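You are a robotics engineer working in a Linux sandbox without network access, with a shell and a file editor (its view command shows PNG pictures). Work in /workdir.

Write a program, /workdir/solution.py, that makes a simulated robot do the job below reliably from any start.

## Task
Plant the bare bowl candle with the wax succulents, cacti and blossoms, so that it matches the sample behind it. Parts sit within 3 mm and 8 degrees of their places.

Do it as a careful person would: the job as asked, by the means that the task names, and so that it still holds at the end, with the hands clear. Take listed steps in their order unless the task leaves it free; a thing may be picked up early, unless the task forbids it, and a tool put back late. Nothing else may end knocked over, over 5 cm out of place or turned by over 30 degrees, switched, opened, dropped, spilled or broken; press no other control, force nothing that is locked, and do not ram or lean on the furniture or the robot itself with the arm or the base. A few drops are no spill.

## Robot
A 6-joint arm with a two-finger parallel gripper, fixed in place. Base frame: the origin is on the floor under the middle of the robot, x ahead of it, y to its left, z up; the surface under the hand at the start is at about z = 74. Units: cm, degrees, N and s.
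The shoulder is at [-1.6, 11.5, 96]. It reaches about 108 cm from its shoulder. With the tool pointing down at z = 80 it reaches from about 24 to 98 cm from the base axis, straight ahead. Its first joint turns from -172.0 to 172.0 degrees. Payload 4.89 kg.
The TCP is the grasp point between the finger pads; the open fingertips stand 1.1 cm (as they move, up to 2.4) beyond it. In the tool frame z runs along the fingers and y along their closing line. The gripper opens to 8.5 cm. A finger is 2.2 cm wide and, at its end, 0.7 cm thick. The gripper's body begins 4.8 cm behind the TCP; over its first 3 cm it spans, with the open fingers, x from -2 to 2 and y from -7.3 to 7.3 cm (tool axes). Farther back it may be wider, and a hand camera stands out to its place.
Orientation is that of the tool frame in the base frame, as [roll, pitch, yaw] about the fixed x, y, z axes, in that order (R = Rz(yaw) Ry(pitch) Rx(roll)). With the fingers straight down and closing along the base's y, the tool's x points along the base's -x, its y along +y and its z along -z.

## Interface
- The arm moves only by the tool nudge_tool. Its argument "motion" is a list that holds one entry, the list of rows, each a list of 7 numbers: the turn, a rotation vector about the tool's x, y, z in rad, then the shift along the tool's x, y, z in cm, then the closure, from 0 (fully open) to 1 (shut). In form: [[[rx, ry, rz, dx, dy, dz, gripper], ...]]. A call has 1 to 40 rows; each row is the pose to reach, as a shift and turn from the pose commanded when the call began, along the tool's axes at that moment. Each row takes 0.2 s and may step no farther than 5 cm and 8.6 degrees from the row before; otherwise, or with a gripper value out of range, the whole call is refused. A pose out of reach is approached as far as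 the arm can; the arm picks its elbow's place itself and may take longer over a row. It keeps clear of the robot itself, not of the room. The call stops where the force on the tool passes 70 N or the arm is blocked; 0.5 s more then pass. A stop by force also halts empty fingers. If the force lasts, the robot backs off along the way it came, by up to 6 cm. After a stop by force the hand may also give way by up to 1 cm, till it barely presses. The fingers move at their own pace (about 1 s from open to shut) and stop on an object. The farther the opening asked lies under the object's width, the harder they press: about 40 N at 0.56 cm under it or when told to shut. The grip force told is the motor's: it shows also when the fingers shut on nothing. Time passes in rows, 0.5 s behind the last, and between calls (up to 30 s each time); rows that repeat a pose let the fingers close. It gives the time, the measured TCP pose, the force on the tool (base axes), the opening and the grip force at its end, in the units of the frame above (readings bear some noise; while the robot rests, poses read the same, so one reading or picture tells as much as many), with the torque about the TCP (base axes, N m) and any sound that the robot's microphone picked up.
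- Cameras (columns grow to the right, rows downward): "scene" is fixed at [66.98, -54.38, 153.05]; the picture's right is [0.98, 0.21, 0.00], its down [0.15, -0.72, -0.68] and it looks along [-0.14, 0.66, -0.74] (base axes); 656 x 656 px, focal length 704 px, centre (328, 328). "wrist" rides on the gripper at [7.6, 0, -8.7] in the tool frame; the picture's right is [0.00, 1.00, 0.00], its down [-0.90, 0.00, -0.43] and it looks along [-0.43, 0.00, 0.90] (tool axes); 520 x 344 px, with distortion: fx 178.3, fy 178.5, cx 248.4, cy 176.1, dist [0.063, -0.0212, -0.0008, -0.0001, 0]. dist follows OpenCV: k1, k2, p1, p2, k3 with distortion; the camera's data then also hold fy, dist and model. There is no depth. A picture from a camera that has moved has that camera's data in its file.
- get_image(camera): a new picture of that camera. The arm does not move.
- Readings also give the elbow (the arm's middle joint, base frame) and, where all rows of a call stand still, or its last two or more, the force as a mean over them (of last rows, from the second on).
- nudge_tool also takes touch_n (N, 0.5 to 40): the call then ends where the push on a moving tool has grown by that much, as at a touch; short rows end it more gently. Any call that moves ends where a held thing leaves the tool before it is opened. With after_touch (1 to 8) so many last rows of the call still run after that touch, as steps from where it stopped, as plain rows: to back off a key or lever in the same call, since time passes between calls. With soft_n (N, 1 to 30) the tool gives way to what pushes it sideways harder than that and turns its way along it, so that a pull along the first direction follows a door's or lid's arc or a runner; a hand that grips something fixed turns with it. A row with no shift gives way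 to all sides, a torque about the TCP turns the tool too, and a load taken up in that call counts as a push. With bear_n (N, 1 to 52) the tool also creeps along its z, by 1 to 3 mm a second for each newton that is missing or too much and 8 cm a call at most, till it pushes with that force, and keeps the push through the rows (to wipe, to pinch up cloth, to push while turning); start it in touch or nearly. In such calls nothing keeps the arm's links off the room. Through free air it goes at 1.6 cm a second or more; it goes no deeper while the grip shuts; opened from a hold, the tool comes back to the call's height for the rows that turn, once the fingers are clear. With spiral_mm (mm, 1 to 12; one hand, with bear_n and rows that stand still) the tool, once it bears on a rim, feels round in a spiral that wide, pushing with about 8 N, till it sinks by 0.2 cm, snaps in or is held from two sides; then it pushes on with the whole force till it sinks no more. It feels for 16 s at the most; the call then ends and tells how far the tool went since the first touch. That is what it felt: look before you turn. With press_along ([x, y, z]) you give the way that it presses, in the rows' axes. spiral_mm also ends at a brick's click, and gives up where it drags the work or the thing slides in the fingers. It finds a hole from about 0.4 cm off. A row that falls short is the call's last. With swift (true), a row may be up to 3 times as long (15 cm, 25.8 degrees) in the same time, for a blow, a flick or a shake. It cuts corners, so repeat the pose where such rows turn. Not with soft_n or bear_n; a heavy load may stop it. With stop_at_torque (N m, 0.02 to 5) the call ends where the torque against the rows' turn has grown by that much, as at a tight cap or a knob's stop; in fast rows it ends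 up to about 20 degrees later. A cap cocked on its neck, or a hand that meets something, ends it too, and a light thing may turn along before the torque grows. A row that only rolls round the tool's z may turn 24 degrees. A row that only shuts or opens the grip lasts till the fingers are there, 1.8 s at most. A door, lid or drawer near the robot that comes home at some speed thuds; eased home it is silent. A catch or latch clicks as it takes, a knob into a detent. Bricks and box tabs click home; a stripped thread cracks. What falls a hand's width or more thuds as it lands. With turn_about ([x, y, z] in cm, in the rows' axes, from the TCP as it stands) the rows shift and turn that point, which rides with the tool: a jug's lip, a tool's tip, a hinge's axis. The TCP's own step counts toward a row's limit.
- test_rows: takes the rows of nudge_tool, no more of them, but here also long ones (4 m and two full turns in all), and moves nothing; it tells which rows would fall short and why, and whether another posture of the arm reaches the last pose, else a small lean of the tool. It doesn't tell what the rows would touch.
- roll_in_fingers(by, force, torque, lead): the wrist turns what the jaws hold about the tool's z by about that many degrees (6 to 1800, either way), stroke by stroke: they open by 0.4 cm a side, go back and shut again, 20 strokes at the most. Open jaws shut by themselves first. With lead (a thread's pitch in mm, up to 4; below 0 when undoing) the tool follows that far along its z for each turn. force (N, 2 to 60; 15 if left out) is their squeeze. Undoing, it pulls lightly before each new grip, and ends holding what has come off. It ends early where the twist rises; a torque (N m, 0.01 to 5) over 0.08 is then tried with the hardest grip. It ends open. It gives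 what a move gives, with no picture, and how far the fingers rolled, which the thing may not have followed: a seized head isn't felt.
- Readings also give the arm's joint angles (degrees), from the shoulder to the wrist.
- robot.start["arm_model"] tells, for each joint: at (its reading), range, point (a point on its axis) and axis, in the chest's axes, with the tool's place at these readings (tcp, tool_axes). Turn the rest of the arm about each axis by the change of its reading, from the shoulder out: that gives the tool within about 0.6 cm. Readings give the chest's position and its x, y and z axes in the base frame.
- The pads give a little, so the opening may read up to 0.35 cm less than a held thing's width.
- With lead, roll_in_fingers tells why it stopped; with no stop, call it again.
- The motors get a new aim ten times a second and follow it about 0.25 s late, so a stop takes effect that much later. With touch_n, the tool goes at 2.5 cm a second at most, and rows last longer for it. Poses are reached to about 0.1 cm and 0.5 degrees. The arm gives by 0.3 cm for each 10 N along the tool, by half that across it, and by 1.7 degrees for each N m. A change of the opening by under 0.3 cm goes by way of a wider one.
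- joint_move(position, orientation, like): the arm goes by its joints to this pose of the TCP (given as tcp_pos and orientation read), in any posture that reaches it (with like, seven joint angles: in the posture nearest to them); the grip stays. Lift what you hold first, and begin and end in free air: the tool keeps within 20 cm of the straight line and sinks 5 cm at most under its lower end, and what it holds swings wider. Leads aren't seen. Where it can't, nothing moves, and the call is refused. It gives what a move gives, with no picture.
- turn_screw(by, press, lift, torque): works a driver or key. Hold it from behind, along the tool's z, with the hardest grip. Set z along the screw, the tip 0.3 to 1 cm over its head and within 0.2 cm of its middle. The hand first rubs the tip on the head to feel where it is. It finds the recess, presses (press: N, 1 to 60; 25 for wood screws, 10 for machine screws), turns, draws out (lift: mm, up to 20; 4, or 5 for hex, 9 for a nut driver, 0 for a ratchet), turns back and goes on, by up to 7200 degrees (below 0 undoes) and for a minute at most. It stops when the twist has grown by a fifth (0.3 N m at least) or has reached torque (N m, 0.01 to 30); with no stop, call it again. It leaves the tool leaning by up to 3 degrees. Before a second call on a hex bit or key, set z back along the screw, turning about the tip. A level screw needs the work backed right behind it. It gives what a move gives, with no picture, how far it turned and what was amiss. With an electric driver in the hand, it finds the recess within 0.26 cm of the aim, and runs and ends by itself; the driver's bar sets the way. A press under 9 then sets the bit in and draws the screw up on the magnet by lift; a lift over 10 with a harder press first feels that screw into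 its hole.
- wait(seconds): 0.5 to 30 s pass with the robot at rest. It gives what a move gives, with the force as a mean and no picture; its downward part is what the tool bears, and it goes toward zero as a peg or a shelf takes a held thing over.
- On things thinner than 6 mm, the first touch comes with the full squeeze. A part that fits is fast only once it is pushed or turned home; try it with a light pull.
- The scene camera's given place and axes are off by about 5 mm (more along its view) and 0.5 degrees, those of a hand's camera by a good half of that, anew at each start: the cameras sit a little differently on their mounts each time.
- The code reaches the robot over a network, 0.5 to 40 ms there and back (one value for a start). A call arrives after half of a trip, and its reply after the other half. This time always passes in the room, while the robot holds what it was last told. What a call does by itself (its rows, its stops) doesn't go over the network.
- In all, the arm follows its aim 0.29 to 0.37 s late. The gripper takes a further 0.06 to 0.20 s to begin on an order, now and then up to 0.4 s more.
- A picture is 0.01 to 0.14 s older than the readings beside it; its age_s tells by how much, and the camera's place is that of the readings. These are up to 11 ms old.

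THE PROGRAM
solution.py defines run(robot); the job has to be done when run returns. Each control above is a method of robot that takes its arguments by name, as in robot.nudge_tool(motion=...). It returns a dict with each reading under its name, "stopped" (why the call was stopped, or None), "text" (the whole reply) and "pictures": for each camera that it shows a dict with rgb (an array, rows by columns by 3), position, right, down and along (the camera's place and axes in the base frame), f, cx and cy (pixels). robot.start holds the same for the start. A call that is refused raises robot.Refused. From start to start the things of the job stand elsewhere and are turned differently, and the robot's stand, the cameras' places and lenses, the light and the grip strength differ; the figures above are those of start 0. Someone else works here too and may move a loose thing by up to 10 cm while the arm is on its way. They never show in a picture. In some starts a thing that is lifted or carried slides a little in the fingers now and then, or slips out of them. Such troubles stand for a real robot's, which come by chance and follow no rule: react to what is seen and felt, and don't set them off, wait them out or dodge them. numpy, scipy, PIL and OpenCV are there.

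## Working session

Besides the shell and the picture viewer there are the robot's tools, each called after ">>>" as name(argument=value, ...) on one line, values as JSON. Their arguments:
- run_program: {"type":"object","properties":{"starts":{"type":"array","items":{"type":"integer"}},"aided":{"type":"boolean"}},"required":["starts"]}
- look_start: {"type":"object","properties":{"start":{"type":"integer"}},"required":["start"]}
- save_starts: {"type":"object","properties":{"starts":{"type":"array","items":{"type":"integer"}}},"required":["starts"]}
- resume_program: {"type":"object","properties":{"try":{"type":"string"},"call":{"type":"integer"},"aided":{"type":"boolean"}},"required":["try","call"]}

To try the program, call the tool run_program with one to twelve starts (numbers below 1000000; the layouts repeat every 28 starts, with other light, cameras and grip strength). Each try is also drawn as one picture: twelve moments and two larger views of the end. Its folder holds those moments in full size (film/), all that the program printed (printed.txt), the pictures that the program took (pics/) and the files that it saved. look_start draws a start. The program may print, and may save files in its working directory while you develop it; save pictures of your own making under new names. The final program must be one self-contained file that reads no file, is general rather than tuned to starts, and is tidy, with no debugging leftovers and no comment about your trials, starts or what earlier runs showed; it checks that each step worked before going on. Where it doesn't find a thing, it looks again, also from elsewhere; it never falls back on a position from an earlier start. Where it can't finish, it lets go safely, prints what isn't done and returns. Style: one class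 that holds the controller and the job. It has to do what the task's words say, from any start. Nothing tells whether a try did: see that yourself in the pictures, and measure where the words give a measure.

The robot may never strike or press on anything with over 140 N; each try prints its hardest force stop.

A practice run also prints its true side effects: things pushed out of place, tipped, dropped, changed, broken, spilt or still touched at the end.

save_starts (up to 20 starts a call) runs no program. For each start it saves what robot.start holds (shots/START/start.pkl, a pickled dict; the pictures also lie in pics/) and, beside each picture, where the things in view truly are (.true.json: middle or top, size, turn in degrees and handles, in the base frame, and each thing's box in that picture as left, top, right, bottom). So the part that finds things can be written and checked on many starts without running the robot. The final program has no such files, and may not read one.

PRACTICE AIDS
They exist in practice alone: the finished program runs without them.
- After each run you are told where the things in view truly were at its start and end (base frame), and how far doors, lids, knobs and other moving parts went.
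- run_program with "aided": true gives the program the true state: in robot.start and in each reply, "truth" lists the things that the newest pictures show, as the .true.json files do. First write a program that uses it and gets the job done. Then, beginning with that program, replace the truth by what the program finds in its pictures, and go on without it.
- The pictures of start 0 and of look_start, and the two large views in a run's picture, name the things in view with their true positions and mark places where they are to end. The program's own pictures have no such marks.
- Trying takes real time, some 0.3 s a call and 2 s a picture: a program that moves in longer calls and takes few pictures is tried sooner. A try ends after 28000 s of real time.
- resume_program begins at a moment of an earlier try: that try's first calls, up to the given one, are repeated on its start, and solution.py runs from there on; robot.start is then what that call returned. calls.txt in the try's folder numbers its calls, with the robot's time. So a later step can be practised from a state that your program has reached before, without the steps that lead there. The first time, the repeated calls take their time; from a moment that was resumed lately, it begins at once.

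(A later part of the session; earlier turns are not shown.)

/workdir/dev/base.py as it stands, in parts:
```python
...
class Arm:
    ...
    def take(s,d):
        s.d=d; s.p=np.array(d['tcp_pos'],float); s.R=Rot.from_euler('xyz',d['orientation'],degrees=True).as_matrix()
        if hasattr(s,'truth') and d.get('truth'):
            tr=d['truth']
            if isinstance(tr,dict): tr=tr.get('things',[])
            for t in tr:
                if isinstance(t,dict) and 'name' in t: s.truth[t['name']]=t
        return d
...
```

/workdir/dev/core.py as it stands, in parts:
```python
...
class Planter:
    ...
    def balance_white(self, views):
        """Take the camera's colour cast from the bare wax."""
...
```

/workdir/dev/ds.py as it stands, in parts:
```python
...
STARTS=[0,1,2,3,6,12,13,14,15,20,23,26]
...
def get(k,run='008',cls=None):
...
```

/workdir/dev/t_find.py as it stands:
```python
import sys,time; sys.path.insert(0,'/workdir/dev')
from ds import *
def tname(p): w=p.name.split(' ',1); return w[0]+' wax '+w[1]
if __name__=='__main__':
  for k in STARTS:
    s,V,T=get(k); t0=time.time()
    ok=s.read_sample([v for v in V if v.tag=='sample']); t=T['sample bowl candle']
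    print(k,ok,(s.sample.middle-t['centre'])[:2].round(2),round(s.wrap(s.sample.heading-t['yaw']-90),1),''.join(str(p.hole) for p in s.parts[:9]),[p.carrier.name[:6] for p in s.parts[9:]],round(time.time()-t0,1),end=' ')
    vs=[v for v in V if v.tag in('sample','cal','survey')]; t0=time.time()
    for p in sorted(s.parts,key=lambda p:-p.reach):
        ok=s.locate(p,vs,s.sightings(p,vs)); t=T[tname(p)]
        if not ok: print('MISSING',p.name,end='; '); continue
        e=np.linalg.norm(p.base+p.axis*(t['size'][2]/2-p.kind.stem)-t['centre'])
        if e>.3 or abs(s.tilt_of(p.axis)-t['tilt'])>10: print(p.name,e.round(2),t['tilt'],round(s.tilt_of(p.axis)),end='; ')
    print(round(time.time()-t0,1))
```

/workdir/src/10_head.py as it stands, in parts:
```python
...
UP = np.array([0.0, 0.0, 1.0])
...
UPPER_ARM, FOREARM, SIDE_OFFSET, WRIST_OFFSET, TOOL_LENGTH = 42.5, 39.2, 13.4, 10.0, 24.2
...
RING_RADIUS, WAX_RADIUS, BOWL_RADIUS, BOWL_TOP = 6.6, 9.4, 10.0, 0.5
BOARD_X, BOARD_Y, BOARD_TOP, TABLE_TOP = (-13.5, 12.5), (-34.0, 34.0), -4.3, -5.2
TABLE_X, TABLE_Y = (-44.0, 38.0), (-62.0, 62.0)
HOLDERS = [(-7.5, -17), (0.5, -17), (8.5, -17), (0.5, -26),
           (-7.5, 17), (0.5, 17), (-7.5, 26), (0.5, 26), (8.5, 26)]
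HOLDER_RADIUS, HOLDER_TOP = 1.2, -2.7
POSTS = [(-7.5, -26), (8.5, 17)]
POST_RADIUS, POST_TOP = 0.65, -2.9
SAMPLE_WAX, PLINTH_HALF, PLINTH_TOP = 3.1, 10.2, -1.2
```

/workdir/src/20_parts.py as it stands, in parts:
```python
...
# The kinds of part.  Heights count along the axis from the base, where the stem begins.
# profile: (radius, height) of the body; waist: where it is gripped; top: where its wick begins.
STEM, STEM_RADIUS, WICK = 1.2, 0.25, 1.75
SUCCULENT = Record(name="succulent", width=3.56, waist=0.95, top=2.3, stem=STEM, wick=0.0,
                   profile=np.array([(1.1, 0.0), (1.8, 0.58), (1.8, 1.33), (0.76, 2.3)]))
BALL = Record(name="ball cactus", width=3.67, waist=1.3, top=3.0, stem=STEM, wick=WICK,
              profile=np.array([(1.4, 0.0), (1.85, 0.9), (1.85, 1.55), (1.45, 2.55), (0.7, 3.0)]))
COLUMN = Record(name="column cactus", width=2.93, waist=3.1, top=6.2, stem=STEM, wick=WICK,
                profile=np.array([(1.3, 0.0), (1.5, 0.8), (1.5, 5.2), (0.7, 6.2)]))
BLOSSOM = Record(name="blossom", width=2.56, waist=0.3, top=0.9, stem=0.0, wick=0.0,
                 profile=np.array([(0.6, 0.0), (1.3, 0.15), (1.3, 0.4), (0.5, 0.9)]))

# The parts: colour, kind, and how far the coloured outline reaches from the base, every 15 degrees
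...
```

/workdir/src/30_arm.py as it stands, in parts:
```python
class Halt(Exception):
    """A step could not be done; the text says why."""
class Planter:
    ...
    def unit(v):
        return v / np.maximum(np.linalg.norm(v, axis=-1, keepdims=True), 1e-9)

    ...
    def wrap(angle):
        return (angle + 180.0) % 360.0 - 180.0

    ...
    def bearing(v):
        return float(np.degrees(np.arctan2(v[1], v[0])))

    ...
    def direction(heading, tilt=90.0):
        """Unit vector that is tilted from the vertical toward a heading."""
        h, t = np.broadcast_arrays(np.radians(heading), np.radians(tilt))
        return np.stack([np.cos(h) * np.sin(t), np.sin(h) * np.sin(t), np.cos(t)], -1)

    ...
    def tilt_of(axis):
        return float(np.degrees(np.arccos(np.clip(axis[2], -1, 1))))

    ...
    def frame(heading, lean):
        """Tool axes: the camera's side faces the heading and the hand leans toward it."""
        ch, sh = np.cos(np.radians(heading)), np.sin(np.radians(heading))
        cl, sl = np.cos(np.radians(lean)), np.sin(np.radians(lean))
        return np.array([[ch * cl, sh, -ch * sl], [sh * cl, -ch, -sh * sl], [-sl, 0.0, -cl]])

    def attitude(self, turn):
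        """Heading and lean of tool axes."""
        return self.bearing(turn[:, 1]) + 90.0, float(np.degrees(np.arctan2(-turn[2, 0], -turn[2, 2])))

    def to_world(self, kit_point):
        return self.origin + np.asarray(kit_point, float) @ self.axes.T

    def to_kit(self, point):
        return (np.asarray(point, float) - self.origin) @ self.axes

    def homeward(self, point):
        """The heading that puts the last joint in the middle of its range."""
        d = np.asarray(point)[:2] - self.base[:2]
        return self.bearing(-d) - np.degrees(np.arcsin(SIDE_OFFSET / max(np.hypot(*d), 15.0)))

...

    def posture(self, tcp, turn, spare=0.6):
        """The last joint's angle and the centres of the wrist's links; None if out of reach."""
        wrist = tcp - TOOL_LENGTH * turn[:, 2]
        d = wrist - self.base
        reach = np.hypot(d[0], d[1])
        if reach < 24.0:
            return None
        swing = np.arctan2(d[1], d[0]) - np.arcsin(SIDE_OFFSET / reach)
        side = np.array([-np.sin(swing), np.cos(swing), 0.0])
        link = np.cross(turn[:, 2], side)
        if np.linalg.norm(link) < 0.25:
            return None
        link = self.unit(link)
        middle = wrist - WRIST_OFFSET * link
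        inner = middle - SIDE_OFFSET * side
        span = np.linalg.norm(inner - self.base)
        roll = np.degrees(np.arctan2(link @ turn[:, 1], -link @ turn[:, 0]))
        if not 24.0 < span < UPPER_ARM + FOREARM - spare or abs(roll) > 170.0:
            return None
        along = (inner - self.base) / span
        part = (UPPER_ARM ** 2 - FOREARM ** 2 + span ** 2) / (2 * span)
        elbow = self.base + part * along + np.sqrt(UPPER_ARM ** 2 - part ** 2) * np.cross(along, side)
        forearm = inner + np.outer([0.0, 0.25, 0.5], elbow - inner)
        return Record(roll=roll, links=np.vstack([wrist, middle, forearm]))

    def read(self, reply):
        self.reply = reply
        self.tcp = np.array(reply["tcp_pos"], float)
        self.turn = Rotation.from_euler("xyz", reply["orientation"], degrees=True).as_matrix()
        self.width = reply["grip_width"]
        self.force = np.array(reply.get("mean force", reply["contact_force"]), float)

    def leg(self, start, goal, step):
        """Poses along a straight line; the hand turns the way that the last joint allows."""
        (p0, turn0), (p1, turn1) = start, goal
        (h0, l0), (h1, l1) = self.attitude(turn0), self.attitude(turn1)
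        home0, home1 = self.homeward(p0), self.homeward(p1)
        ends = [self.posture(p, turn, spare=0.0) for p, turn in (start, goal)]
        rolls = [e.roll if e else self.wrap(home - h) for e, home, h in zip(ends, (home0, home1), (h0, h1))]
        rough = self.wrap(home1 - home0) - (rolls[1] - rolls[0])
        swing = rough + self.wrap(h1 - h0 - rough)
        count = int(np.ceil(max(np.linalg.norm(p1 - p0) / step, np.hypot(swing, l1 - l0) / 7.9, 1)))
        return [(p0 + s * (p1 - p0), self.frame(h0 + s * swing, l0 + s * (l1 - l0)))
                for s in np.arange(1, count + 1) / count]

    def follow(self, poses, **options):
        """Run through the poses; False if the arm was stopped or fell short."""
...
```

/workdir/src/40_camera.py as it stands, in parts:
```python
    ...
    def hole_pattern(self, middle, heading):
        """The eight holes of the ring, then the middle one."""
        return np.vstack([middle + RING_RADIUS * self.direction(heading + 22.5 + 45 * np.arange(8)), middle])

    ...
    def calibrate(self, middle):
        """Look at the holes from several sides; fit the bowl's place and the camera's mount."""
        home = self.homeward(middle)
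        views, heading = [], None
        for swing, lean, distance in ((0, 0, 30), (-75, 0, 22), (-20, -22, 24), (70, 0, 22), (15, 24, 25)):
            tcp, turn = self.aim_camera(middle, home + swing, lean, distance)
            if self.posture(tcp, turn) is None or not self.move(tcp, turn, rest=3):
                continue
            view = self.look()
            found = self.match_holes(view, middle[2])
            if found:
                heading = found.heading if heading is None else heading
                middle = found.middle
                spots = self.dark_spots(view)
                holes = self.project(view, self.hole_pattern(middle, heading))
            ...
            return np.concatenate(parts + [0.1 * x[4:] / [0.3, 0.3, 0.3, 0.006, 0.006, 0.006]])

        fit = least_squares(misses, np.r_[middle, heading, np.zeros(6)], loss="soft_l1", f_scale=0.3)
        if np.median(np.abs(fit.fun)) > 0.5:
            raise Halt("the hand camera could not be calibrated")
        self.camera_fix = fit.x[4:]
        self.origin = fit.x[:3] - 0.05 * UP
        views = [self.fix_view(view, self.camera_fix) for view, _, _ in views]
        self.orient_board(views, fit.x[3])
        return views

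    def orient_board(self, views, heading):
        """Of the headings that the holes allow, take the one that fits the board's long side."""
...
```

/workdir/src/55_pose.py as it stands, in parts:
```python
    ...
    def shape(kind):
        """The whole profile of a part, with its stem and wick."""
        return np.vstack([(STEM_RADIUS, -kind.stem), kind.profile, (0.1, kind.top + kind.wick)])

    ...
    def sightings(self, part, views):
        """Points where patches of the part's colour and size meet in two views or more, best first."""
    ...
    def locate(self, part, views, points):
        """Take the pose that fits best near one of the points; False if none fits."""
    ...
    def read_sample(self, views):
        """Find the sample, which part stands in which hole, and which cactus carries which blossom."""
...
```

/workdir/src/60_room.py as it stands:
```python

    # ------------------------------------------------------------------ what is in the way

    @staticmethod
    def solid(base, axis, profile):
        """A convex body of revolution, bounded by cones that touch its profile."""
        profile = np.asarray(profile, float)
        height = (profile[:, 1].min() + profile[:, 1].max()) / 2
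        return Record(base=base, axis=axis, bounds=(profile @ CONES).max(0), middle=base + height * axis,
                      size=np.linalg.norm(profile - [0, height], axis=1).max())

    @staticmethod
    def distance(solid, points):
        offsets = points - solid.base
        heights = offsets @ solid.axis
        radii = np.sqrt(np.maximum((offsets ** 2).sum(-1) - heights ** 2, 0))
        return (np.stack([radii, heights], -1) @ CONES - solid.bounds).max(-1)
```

```bash
cd /workdir
python3 - <<'E'
s=open('src/30_arm.py').read()
a=s.index("    @staticmethod\n    def frame(");b=s.index("    def attitude(")
s=s[:a]+'''    def frame(self, heading, lean):
        """Tool axes: the camera's side faces the heading and the hand leans toward it."""
        heading, lean = np.broadcast_arrays(heading, lean)
        return np.stack([self.direction(heading, lean + 90.0), self.direction(heading - 90.0),
                         -self.direction(heading, lean)], -1)

'''+s[b:]
a=s.index("    def posture(");b=s.index("    def read(self")
s=s[:a]+'''    def posture(self, tcp, turn, spare=0.6):
        """For poses of the tool: if they are in reach, the last joint's angle, the wrist's links."""
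        wrist = tcp - TOOL_LENGTH * turn[..., 2]
        d = wrist - self.base
        reach = np.hypot(d[..., 0], d[..., 1])
        swing = np.arctan2(d[..., 1], d[..., 0]) - np.arcsin(SIDE_OFFSET / np.maximum(reach, SIDE_OFFSET))
        side = self.direction(np.degrees(swing) + 90.0)
        crossing = np.cross(turn[..., 2], side)
        link = self.unit(crossing)
        middle = wrist - WRIST_OFFSET * link
        inner = middle - SIDE_OFFSET * side
        span = np.linalg.norm(inner - self.base, axis=-1)
        roll = np.degrees(np.arctan2((link * turn[..., 1]).sum(-1), -(link * turn[..., 0]).sum(-1)))
        fine = (reach > 28.0) & (np.linalg.norm(crossing, axis=-1) > 0.4) & (np.abs(roll) < 168.0) \\
            & (span > 24.0) & (span < UPPER_ARM + FOREARM - spare)
        return Record(fine=fine, roll=roll, links=np.stack([wrist, middle, inner], -2))

    def within_reach(self, tcp, turn):
        """The nearest point on the line to the base that the tool reaches with these axes."""
        shifts = np.outer(np.arange(0, 40, 0.5), [1, -1]).reshape(-1, 1)
        points = tcp + shifts * self.direction(self.bearing(self.base - tcp))
        return points[self.posture(points, turn, spare=1.0).fine.argmax()]

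'''+s[b:]
s=s.replace('''        ends = [self.posture(p, turn, spare=0.0) for p, turn in (start, goal)]
        rolls = [e.roll if e else self.wrap(home - h) for e, home, h in zip(ends, (home0, home1), (h0, h1))]
        rough = self.wrap(home1 - home0) - (rolls[1] - rolls[0])
''','''        rough = self.wrap(home1 - home0) - (self.posture(p1, turn1).roll - self.posture(p0, turn0).roll)
''')
open('src/30_arm.py','w').write(s)
s=open('src/40_camera.py').read()
s=s.replace("if self.posture(tcp, turn) is None or not","if not self.posture(tcp, turn).fine or not")
s=s.replace("""        self.orient_board(views, fit.x[3])
        return views
""","""        self.orient_board(views, fit.x[3])
        self.balance_white(views)
        return views
""")
open('src/40_camera.py','w').write(s)
s=open('src/20_parts.py').read()
s=s.replace("""# profile: (radius, height) of the body; waist: where it is gripped; top: where its wick begins.""",
"""# profile: (radius, height) of the body; waist: where it is gripped; depths: how far the fingertips
# may pass the waist; rests: tilts at which it lies still; top: where its wick begins.""")
s=s.replace("stem=STEM, wick=0.0,\n","stem=STEM, wick=0.0,\n                   depths=(0.33, 0.6, 0.9), rests=(49, 137),\n")
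s=s.replace("top=3.0, stem=STEM, wick=WICK,\n","top=3.0, stem=STEM, wick=WICK,\n              depths=(0.5, 0.8, 1.1), rests=(90, 112),\n")
s=s.replace("waist=3.1, top=6.2, stem=STEM, wick=WICK,\n","waist=3.8, top=6.2, stem=STEM, wick=WICK,\n                depths=(0.4, 0.7, 1.0), rests=(90,),\n")
s=s.replace("stem=0.0, wick=0.0,\n","stem=0.0, wick=0.0,\n                 depths=(0.15, 0.4), rests=(0,),\n")
s+='''
# Handling: room beside a part for each open finger, how far under its width the grip is asked,
# the height from which a part or its place is approached, and the leans that the hand can take.
FINGER_ROOM, SQUEEZE, HOVER = 0.35, 0.42, 5.0
LEANS = np.array([-62, -54, -45, -36, -27, -18, -9, 0, 9, 18, 27, 36, 45])
'''
open('src/20_parts.py','w').write(s)
E
cat >> src/60_room.py <<'E'

    @staticmethod
    def box_distance(points, low, high):
        outside = np.maximum(np.subtract(low, points), points - high)
        return np.linalg.norm(np.maximum(outside, 0), axis=-1) + np.minimum(outside.max(-1), 0)

    def part_solids(self, without):
        """The parts whose places are known; stems and wicks are thickened."""
        solids = []
        for part in self.parts:
            if part is not without and part.base is not None:
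                pin = [(0.35, -part.kind.stem), (0.35, part.kind.top + part.kind.wick)]
                solids += [self.solid(part.base, part.axis, profile) for profile in (part.kind.profile, pin)]
        return solids

    def room_at(self, points, without=None):
        """How far points are from the table, the kit, the sample and the parts; 8 at the most."""
        kit = self.to_kit(points)
        radii = np.hypot(kit[:, 0], kit[:, 1])
        gaps = [kit[:, 2] - TABLE_TOP, TABLE_X[1] - 2 - kit[:, 0], TABLE_Y[1] - np.abs(kit[:, 1]),
                self.box_distance(kit, (BOARD_X[0], BOARD_Y[0], -9), (BOARD_X[1], BOARD_Y[1], BOARD_TOP)),
                self.box_distance(np.c_[radii, kit[:, 2]], (-BOWL_RADIUS, -9), (BOWL_RADIUS, 0)),
                self.box_distance(np.c_[radii, kit[:, 2]], (WAX_RADIUS + 0.15, -9), (BOWL_RADIUS, BOWL_TOP - 0.1))]
        solids = self.part_solids(without)
        for places, radius, top in ((HOLDERS, HOLDER_RADIUS, HOLDER_TOP), (POSTS, POST_RADIUS, POST_TOP)):
            solids += [self.solid(self.to_world([*place, top]), UP, [(radius, BOARD_TOP - top), (radius, 0)])
                       for place in places]
        if self.sample:
            solids.append(self.solid(self.sample.middle, UP, [(10.1, -4.3), (10.1, 1), (8.3, 4.8), (1.5, 8)]))
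            square = (points - self.sample.middle) @ self.frame(self.sample.heading, 0) * [1, 1, -1]
            gaps.append(self.box_distance(square, (-PLINTH_HALF, -PLINTH_HALF, -20),
                                          (PLINTH_HALF, PLINTH_HALF, PLINTH_TOP - SAMPLE_WAX)))
        gaps = np.minimum(np.min(gaps, axis=0), 8.0)
        for solid in solids:
            near = np.flatnonzero(np.linalg.norm(points - solid.middle, axis=1) - solid.size < gaps)
            gaps[near] = np.minimum(gaps[near], self.distance(solid, points[near]))
        return gaps

    @staticmethod
    def fingertip(opening):
        """How far the fingertips stand beyond the TCP."""
        return np.interp(opening, (0, 2, 3.6, 5, 7, 8.5), (2.4, 2.38, 2.27, 2.07, 1.6, 1.1))

    def hand(self, opening):
        """Balls (x, y, z, radius) in the tool's axes that stand for the hand."""
        inner, tip = opening / 2, self.fingertip(max(opening - 2 * FINGER_ROOM, 0))
        side = [(x, y, tip - back, 0.0) for x in (-1.1, 0, 1.1) for y in (inner, inner + 0.75)
                for back in (0, 0.9, 1.9, 3.0)]
        side += [(x, inner + y, tip - back, 1.05) for x in (-0.5, 0.5) for y, back in ((1.0, 4.7), (2.2, 5.0))]
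        side += [(0, 0.45 * inner + 3.4, -6.2, 2.1), (0, 1.9, -6.8, 2.1), (-4.3, 0.8, -9.7, 1.8), (-4.3, 0.8, -11.5, 1.8)]
        body = [(8.1, 0, -9.8, 2.1), (5.5, 0, -11, 1.8), (0, 0, -11, 4.0), (0, 0, -15, 4.2), (0, 0, -19, 4.8)]
        return np.vstack([side, np.multiply(side, [1, -1, 1, 1]), body])

    def clearance(self, tcps, turns, balls, without=None, lifts=(0.0,)):
        """For each pose the least gap round the balls and the wrist, also when lifted; -9 if out of reach."""
        gaps = np.full(len(tcps), 8.0)
        for lift in lifts:
            some = np.flatnonzero(gaps > -0.8)
            places = tcps[some] + lift * UP
            arm = self.posture(places, turns[some])
            points = np.concatenate([places[:, None] + balls[:, :3] @ turns[some].transpose(0, 2, 1), arm.links], 1)
            room = self.room_at(points.reshape(-1, 3), without).reshape(points.shape[:2])
            least = (room - np.r_[balls[:, 3], 6.5, 6.5, 6.5] + np.where(room < 8, 0, 8)).min(1)
            gaps[some] = np.where(arm.fine, np.minimum(gaps[some], least), -9.0)
        return gaps

    def travel(self, tcp, turn, rest=2):
        """Rise, cross over as low as is safe, and sink to a pose; False if the arm was stopped."""
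        balls = np.vstack([self.hand(self.opening), self.hand(self.width)])
        part = self.held.part if self.held else None
        if part:
            heights = np.linspace(0, part.kind.top, 4)[:, None]
            balls = np.vstack([balls, np.c_[self.held.base + heights * self.held.axis, np.full(4, 1.9)]])
        start, goal = (self.aim, self.aim_turn), (tcp, turn)
        routes = []
        for rise in (0, 2.5, 5, 8, 12, 17, 24):
            for straighten in (False, True):
                level = max(self.aim[2], tcp[2]) + rise
                turns = [self.aim_turn, turn]
                if straighten:
                    turns[1:1] = [self.frame(self.homeward(p), 0) for p in (self.aim, tcp)]
                places = [self.aim] * (len(turns) // 2) + [tcp] * (len(turns) // 2)
                stops = [(self.within_reach(np.r_[p[:2], level], t), t) for p, t in zip(places, turns)]
                way = stops[:1] + [pose for pair in zip(stops, stops[1:]) for pose in self.leg(*pair, 1.5)]
                gap = self.clearance(*map(np.array, zip(*way)), balls, part).min()
                routes.append((min(gap, 1.8) - 0.01 * rise - 0.2 * straighten, [start] + stops + [goal]))
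            if max(score for score, _ in routes) > 1.79 - 0.01 * rise:
                break
        score, stops = max(routes, key=lambda route: route[0])
        if score < -0.5:
            raise Halt("there is no clear way for the hand")
        poses = []
        for a, b in zip(stops, stops[1:]):
            if np.abs(a[0] - b[0]).max() > 0.05 or np.abs(a[1] - b[1]).max() > 0.005:
                poses += self.leg(a, b, 3.2 if part else 4.5) + [b]
        return self.follow(poses + [goal] * rest)
E
cat > src/70_plan.py <<'E'

    # ------------------------------------------------------------------ planning

    @staticmethod
    def worth(gap):
        """What a gap round the hand is worth: the first millimetres count most."""
        return 12 * np.minimum(gap, 0.15) + 2.5 * np.minimum(gap, 0.5) + 0.3 * np.minimum(gap, 1.5) - 3.5

    def seat(self, part):
        """Where the base of a part belongs."""
        if part.carrier:
            return np.r_[part.carrier.base[:2], self.origin[2] + part.carrier.kind.top]
        return self.to_world(self.hole_pattern(np.zeros(3), 0)[part.hole])

    def holds(self, part):
        """Ways to grip a part, best first, one for each lean and slant of the part in the hand."""
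        kind, tilt = part.kind, self.tilt_of(part.axis)
        headings = self.bearing(part.axis) + np.arange(0, 360, 15)
        grid = np.meshgrid(headings, LEANS[np.abs(LEANS) < (30 if tilt < 1 else 90)], kind.depths, (0.0, -0.45, 0.45))
        heading, lean, depth, shift = (values.ravel() for values in grid)
        skew = np.degrees(np.arcsin(np.abs(self.direction(heading - 90) @ part.axis)))
        keep = skew < (91 if kind is BALL else 27)
        heading, lean, depth, shift, skew = (values[keep] for values in (heading, lean, depth, shift, skew))
        turns = self.frame(heading, lean)
        waists = np.c_[shift, 0 * shift, self.fingertip(kind.width) - depth]
        tcps = part.base + kind.waist * part.axis - np.einsum("nij,nj->ni", turns, waists)
        gaps = self.clearance(tcps, turns, self.hand(kind.width + 2 * FINGER_ROOM), part, (0, 1.2, 2.6, HOVER))
        slant = np.degrees(np.arctan2(self.direction(heading) @ part.axis, part.axis[2]))
        scores = self.worth(gaps) - 0.9 * np.abs(shift) - 0.06 * np.minimum(skew, 30) - (lean / 55) ** 2 \
            - (0.06 * np.abs(lean) if tilt < 1 else 1.6 * (kind.depths[-1] - depth)) \
            - (self.posture(tcps, turns).roll / 300) ** 2
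        best = {}
        for i in np.argsort(-scores)[:np.count_nonzero(gaps > -0.8)]:
            best.setdefault((lean[i], depth[i], round(self.wrap(slant[i]) / 20), skew[i] < 8), Record(
                tcp=tcps[i], turn=turns[i], lean=lean[i], waist=waists[i], slant=slant[i], skew=skew[i],
                gap=gaps[i], score=scores[i]))
        return list(best.values())

    def goals(self, part, hold):
        """What a hold is good for: (kind of place, slant at release, moves left after it)."""
        kind, tilt = part.kind, self.tilt_of(part.axis)
        if tilt < 1:
            return [("seat", 0, 0), ("holder" if kind.stem else "table", 0, 2)]
        goals = [("holder", 0, 1)] if kind.stem and hold.skew < 8 else []
        for i, rest in enumerate(kind.rests):
            goals += [("table", sign * rest, 2 + i + (rest > tilt - 15)) for sign in (1, -1)]
        return goals + [("table", hold.slant, 5)]

    def places(self, part, place, slant):
        """Where the waist of a part could be put, and what each place is worth."""
        kind = part.kind
        if place == "seat":
            waists = self.seat(part)[None] + kind.waist * UP
        elif place == "holder":
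            waists = self.to_world(np.c_[HOLDERS, np.full(len(HOLDERS), HOLDER_TOP + kind.waist)])
        else:
            low = (self.shape(kind) - [0, kind.waist]) @ [abs(np.sin(np.radians(slant))), -np.cos(np.radians(slant))]
            waists = self.to_world([(x, y, TABLE_TOP + low.max()) for x in (-21, -28) for y in range(-30, 31, 10)])
        room = np.min([self.distance(solid, waists) for solid in self.part_solids(part)
                       if place != "seat" or not part.carrier] + [np.full(len(waists), 9.0)], axis=0) - kind.width / 2
        if place == "seat":
            return waists[room > -0.3], np.zeros(np.count_nonzero(room > -0.3))
        worths = 0.4 * np.minimum(room, 3 if place == "holder" else 6) - 0.01 * np.linalg.norm(waists - part.base, axis=1) \
            - 0.05 * np.maximum(np.linalg.norm(waists - self.base, axis=1) - 75, 0)
        order = np.argsort(-worths)[:min(np.count_nonzero(room > 0.3), 4)]
        return waists[order], worths[order] - worths.max()

    def plan(self, part):
        """The best next move for a part: a hold and a place to let go of it; None if there is none."""
        options = []
        for hold in self.holds(part):
            for place, slant, left in self.goals(part, hold):
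                lean = self.wrap(hold.lean - hold.slant + slant)
                if LEANS[0] <= lean <= LEANS[-1]:
                    options.append((hold.score - 3.5 * left - (lean / 55) ** 2, hold, place, slant, lean))
        best = None
        hand = self.hand(part.kind.width + 2 * FINGER_ROOM)
        for promise, hold, place, slant, lean in sorted(options, key=lambda option: -option[0])[:60]:
            if best and best.score > promise - 0.15:
                break
            waists, worths = self.places(part, place, slant)
            if not len(waists):
                continue
            headings = self.bearing(self.axes[:, 0]) + np.arange(0, 360, 11.25 if place == "seat" else 22.5)
            turns = np.tile(self.frame(headings, lean), (len(waists), 1, 1))
            waists, worths = np.repeat(waists, len(headings), 0), np.repeat(worths, len(headings))
            tcps = waists - turns @ hold.waist
            gaps = self.clearance(tcps, turns, hand, part, (0, 1.5, 3, HOVER + 1.5))
            scores = promise + worths + self.worth(gaps) - (self.posture(tcps, turns).roll / 300) ** 2
            i = scores.argmax()
            if gaps[i] > -0.3 and (best is None or scores[i] > best.score):
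                best = Record(hold=hold, place=place, waist=waists[i], turn=turns[i],
                              gap=min(hold.gap, gaps[i]), score=scores[i])
        return best
E
./build.sh; cat > dev/t_plan.py <<'E'
import sys,time; sys.path.insert(0,'/workdir/dev')
from t_find import *
for k in (map(int,sys.argv[1:]) if sys.argv[1:] else STARTS):
    s,V,T=get(k); s.read_sample([v for v in V if v.tag=='sample'])
    vs=[v for v in V if v.on_hand]
    for p in sorted(s.parts,key=lambda p:-p.reach): s.locate(p,vs,s.sightings(p,vs))
    for p in s.parts:
        for it in range(5):
            t0=time.time(); pl=s.plan(p); dt=time.time()-t0
            if pl is None: print(k,p.name,'NO PLAN'); break
            h=pl.hold; ax=pl.turn@h.turn.T@p.axis
            if pl.place!='seat' or pl.gap<.15 or h.lean or dt>3 or sys.argv[1:]:
              print(k,p.name[:12].ljust(12),'tilt %3.0f'%s.tilt_of(p.axis),'lean %3.0f->%3.0f'%(h.lean,s.attitude(pl.turn)[1]),pl.place,'%3.0f'%s.tilt_of(ax),'skew %.0f'%h.skew,'d %.2f sh %.2f'%(s.fingertip(p.kind.width)-h.waist[2],h.waist[0]),'gaps %.2f %.2f'%(h.gap,pl.gap),'t %.1f'%dt)
            p.axis=UP if pl.place!='table' else ax; p.base=pl.waist-p.kind.waist*p.axis
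            if pl.place=='seat': p.done=True; break
E
python3 dev/t_plan.py 3 20
```

```text
3 red succulen tilt 178 lean  18->-23 table 137 skew 0 d 0.60 sh 0.00 gaps 0.43 0.43 t 1.2
3 red succulen tilt 137 lean  45->-47 table  52 skew 20 d 0.33 sh 0.00 gaps 0.49 0.49 t 0.4
3 red succulen tilt  52 lean   9->-43 holder   0 skew 0 d 0.90 sh 0.00 gaps 0.54 0.54 t 0.2
3 red succulen tilt   0 lean   0-> -0 seat   0 skew 0 d 0.33 sh 0.00 gaps 1.12 0.62 t 0.5
3 yellow succu tilt  46 lean  -9-> 37 holder   0 skew 0 d 0.90 sh 0.00 gaps 0.58 0.58 t 0.4
3 yellow succu tilt   0 lean   0-> -0 seat   0 skew 0 d 0.33 sh 0.00 gaps 1.12 0.62 t 0.5
3 green succul tilt   0 lean   0-> -0 seat   0 skew 0 d 0.33 sh 0.00 gaps 1.12 0.59 t 0.4
3 teal succule tilt 177 lean -18-> 22 table 137 skew 0 d 0.33 sh 0.00 gaps 0.57 0.57 t 0.9
3 teal succule tilt 137 lean -45-> 43 table  49 skew 0 d 0.33 sh 0.00 gaps 0.49 0.49 t 0.4
3 teal succule tilt  49 lean  -9-> 40 holder   0 skew 0 d 0.90 sh 0.00 gaps 0.54 0.54 t 0.3
3 teal succule tilt   0 lean   0-> -0 seat   0 skew 0 d 0.33 sh 0.00 gaps 1.12 0.62 t 0.5
3 blue succule tilt 113 lean -27-> 37 table  49 skew 0 d 0.60 sh 0.00 gaps 0.45 0.45 t 0.3
3 blue succule tilt  49 lean  -9-> 40 holder   0 skew 0 d 0.90 sh 0.00 gaps 0.54 0.54 t 0.3
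3 blue succule tilt   0 lean   0-> -0 seat   0 skew 0 d 0.33 sh 0.00 gaps 1.12 0.37 t 0.5
3 purple succu tilt   0 lean   0-> -0 seat   0 skew 0 d 0.33 sh 0.00 gaps 1.08 0.37 t 0.5
3 orange ball  tilt   0 lean   0-> -0 seat   0 skew 0 d 0.50 sh 0.00 gaps 1.07 0.40 t 0.5
3 pink ball ca tilt   0 lean   0-> -0 seat   0 skew 0 d 0.50 sh 0.00 gaps 2.00 0.40 t 0.5
3 green column tilt  89 lean  45->-44 holder   0 skew 0 d 0.40 sh 0.00 gaps 0.44 0.44 t 0.2
3 green column tilt   0 lean   0-> -0 seat   0 skew 0 d 1.00 sh 0.00 gaps 2.86 2.43 t 0.5
3 pink blossom tilt   0 lean   0-> -0 seat   0 skew 0 d 0.15 sh 0.00 gaps 0.93 0.76 t 0.3
3 white blosso tilt   0 lean   0-> -0 seat   0 skew 0 d 0.15 sh 0.00 gaps 0.96 0.59 t 0.4
20 red succulen tilt 156 lean  -9-> 10 table 137 skew 0 d 0.90 sh 0.00 gaps 0.51 0.43 t 0.9
20 red succulen tilt 137 lean -45-> 43 table  49 skew 0 d 0.33 sh 0.00 gaps 0.49 0.49 t 0.3
20 red succulen tilt  49 lean  -9-> 40 holder   0 skew 0 d 0.90 sh 0.00 gaps 0.54 0.54 t 0.3
20 red succulen tilt   0 lean   0-> -0 seat   0 skew 0 d 0.33 sh 0.00 gaps 1.12 0.59 t 0.5
20 yellow succu tilt   0 lean   0-> -0 seat   0 skew 0 d 0.33 sh 0.00 gaps 1.08 0.62 t 0.5
20 green succul tilt 163 lean   0->-27 table 137 skew 4 d 0.60 sh 0.00 gaps 0.55 0.48 t 0.5
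20 green succul tilt 137 lean  45->-47 table  52 skew 20 d 0.33 sh 0.00 gaps 0.49 0.49 t 0.4
20 green succul tilt  52 lean   9->-43 holder   0 skew 0 d 0.90 sh 0.00 gaps 0.54 0.54 t 0.2
20 green succul tilt   0 lean   0-> -0 seat   0 skew 0 d 0.33 sh 0.00 gaps 1.12 0.62 t 0.6
20 teal succule tilt   0 lean   0-> -0 seat   0 skew 0 d 0.33 sh 0.00 gaps 1.09 0.59 t 0.5
20 blue succule tilt   0 lean   0-> -0 seat   0 skew 0 d 0.33 sh 0.00 gaps 1.06 0.37 t 0.5
20 purple succu tilt   0 lean   0-> -0 seat   0 skew 0 d 0.33 sh 0.00 gaps 0.98 0.37 t 0.6
20 orange ball  tilt   0 lean   0-> -0 seat   0 skew 0 d 0.50 sh 0.00 gaps 1.13 0.40 t 0.5
20 pink ball ca tilt   0 lean   0-> -0 seat   0 skew 0 d 0.50 sh 0.00 gaps 2.01 0.40 t 0.4
20 green column tilt   0 lean   0-> -0 seat   0 skew 0 d 0.40 sh 0.00 gaps 3.73 2.47 t 0.4
20 pink blossom tilt   0 lean   0-> -0 seat   0 skew 0 d 0.15 sh 0.00 gaps 0.92 0.76 t 0.3
20 white blosso tilt   0 lean   0-> -0 seat   0 skew 0 d 0.15 sh 0.00 gaps 0.97 0.59 t 0.4
```

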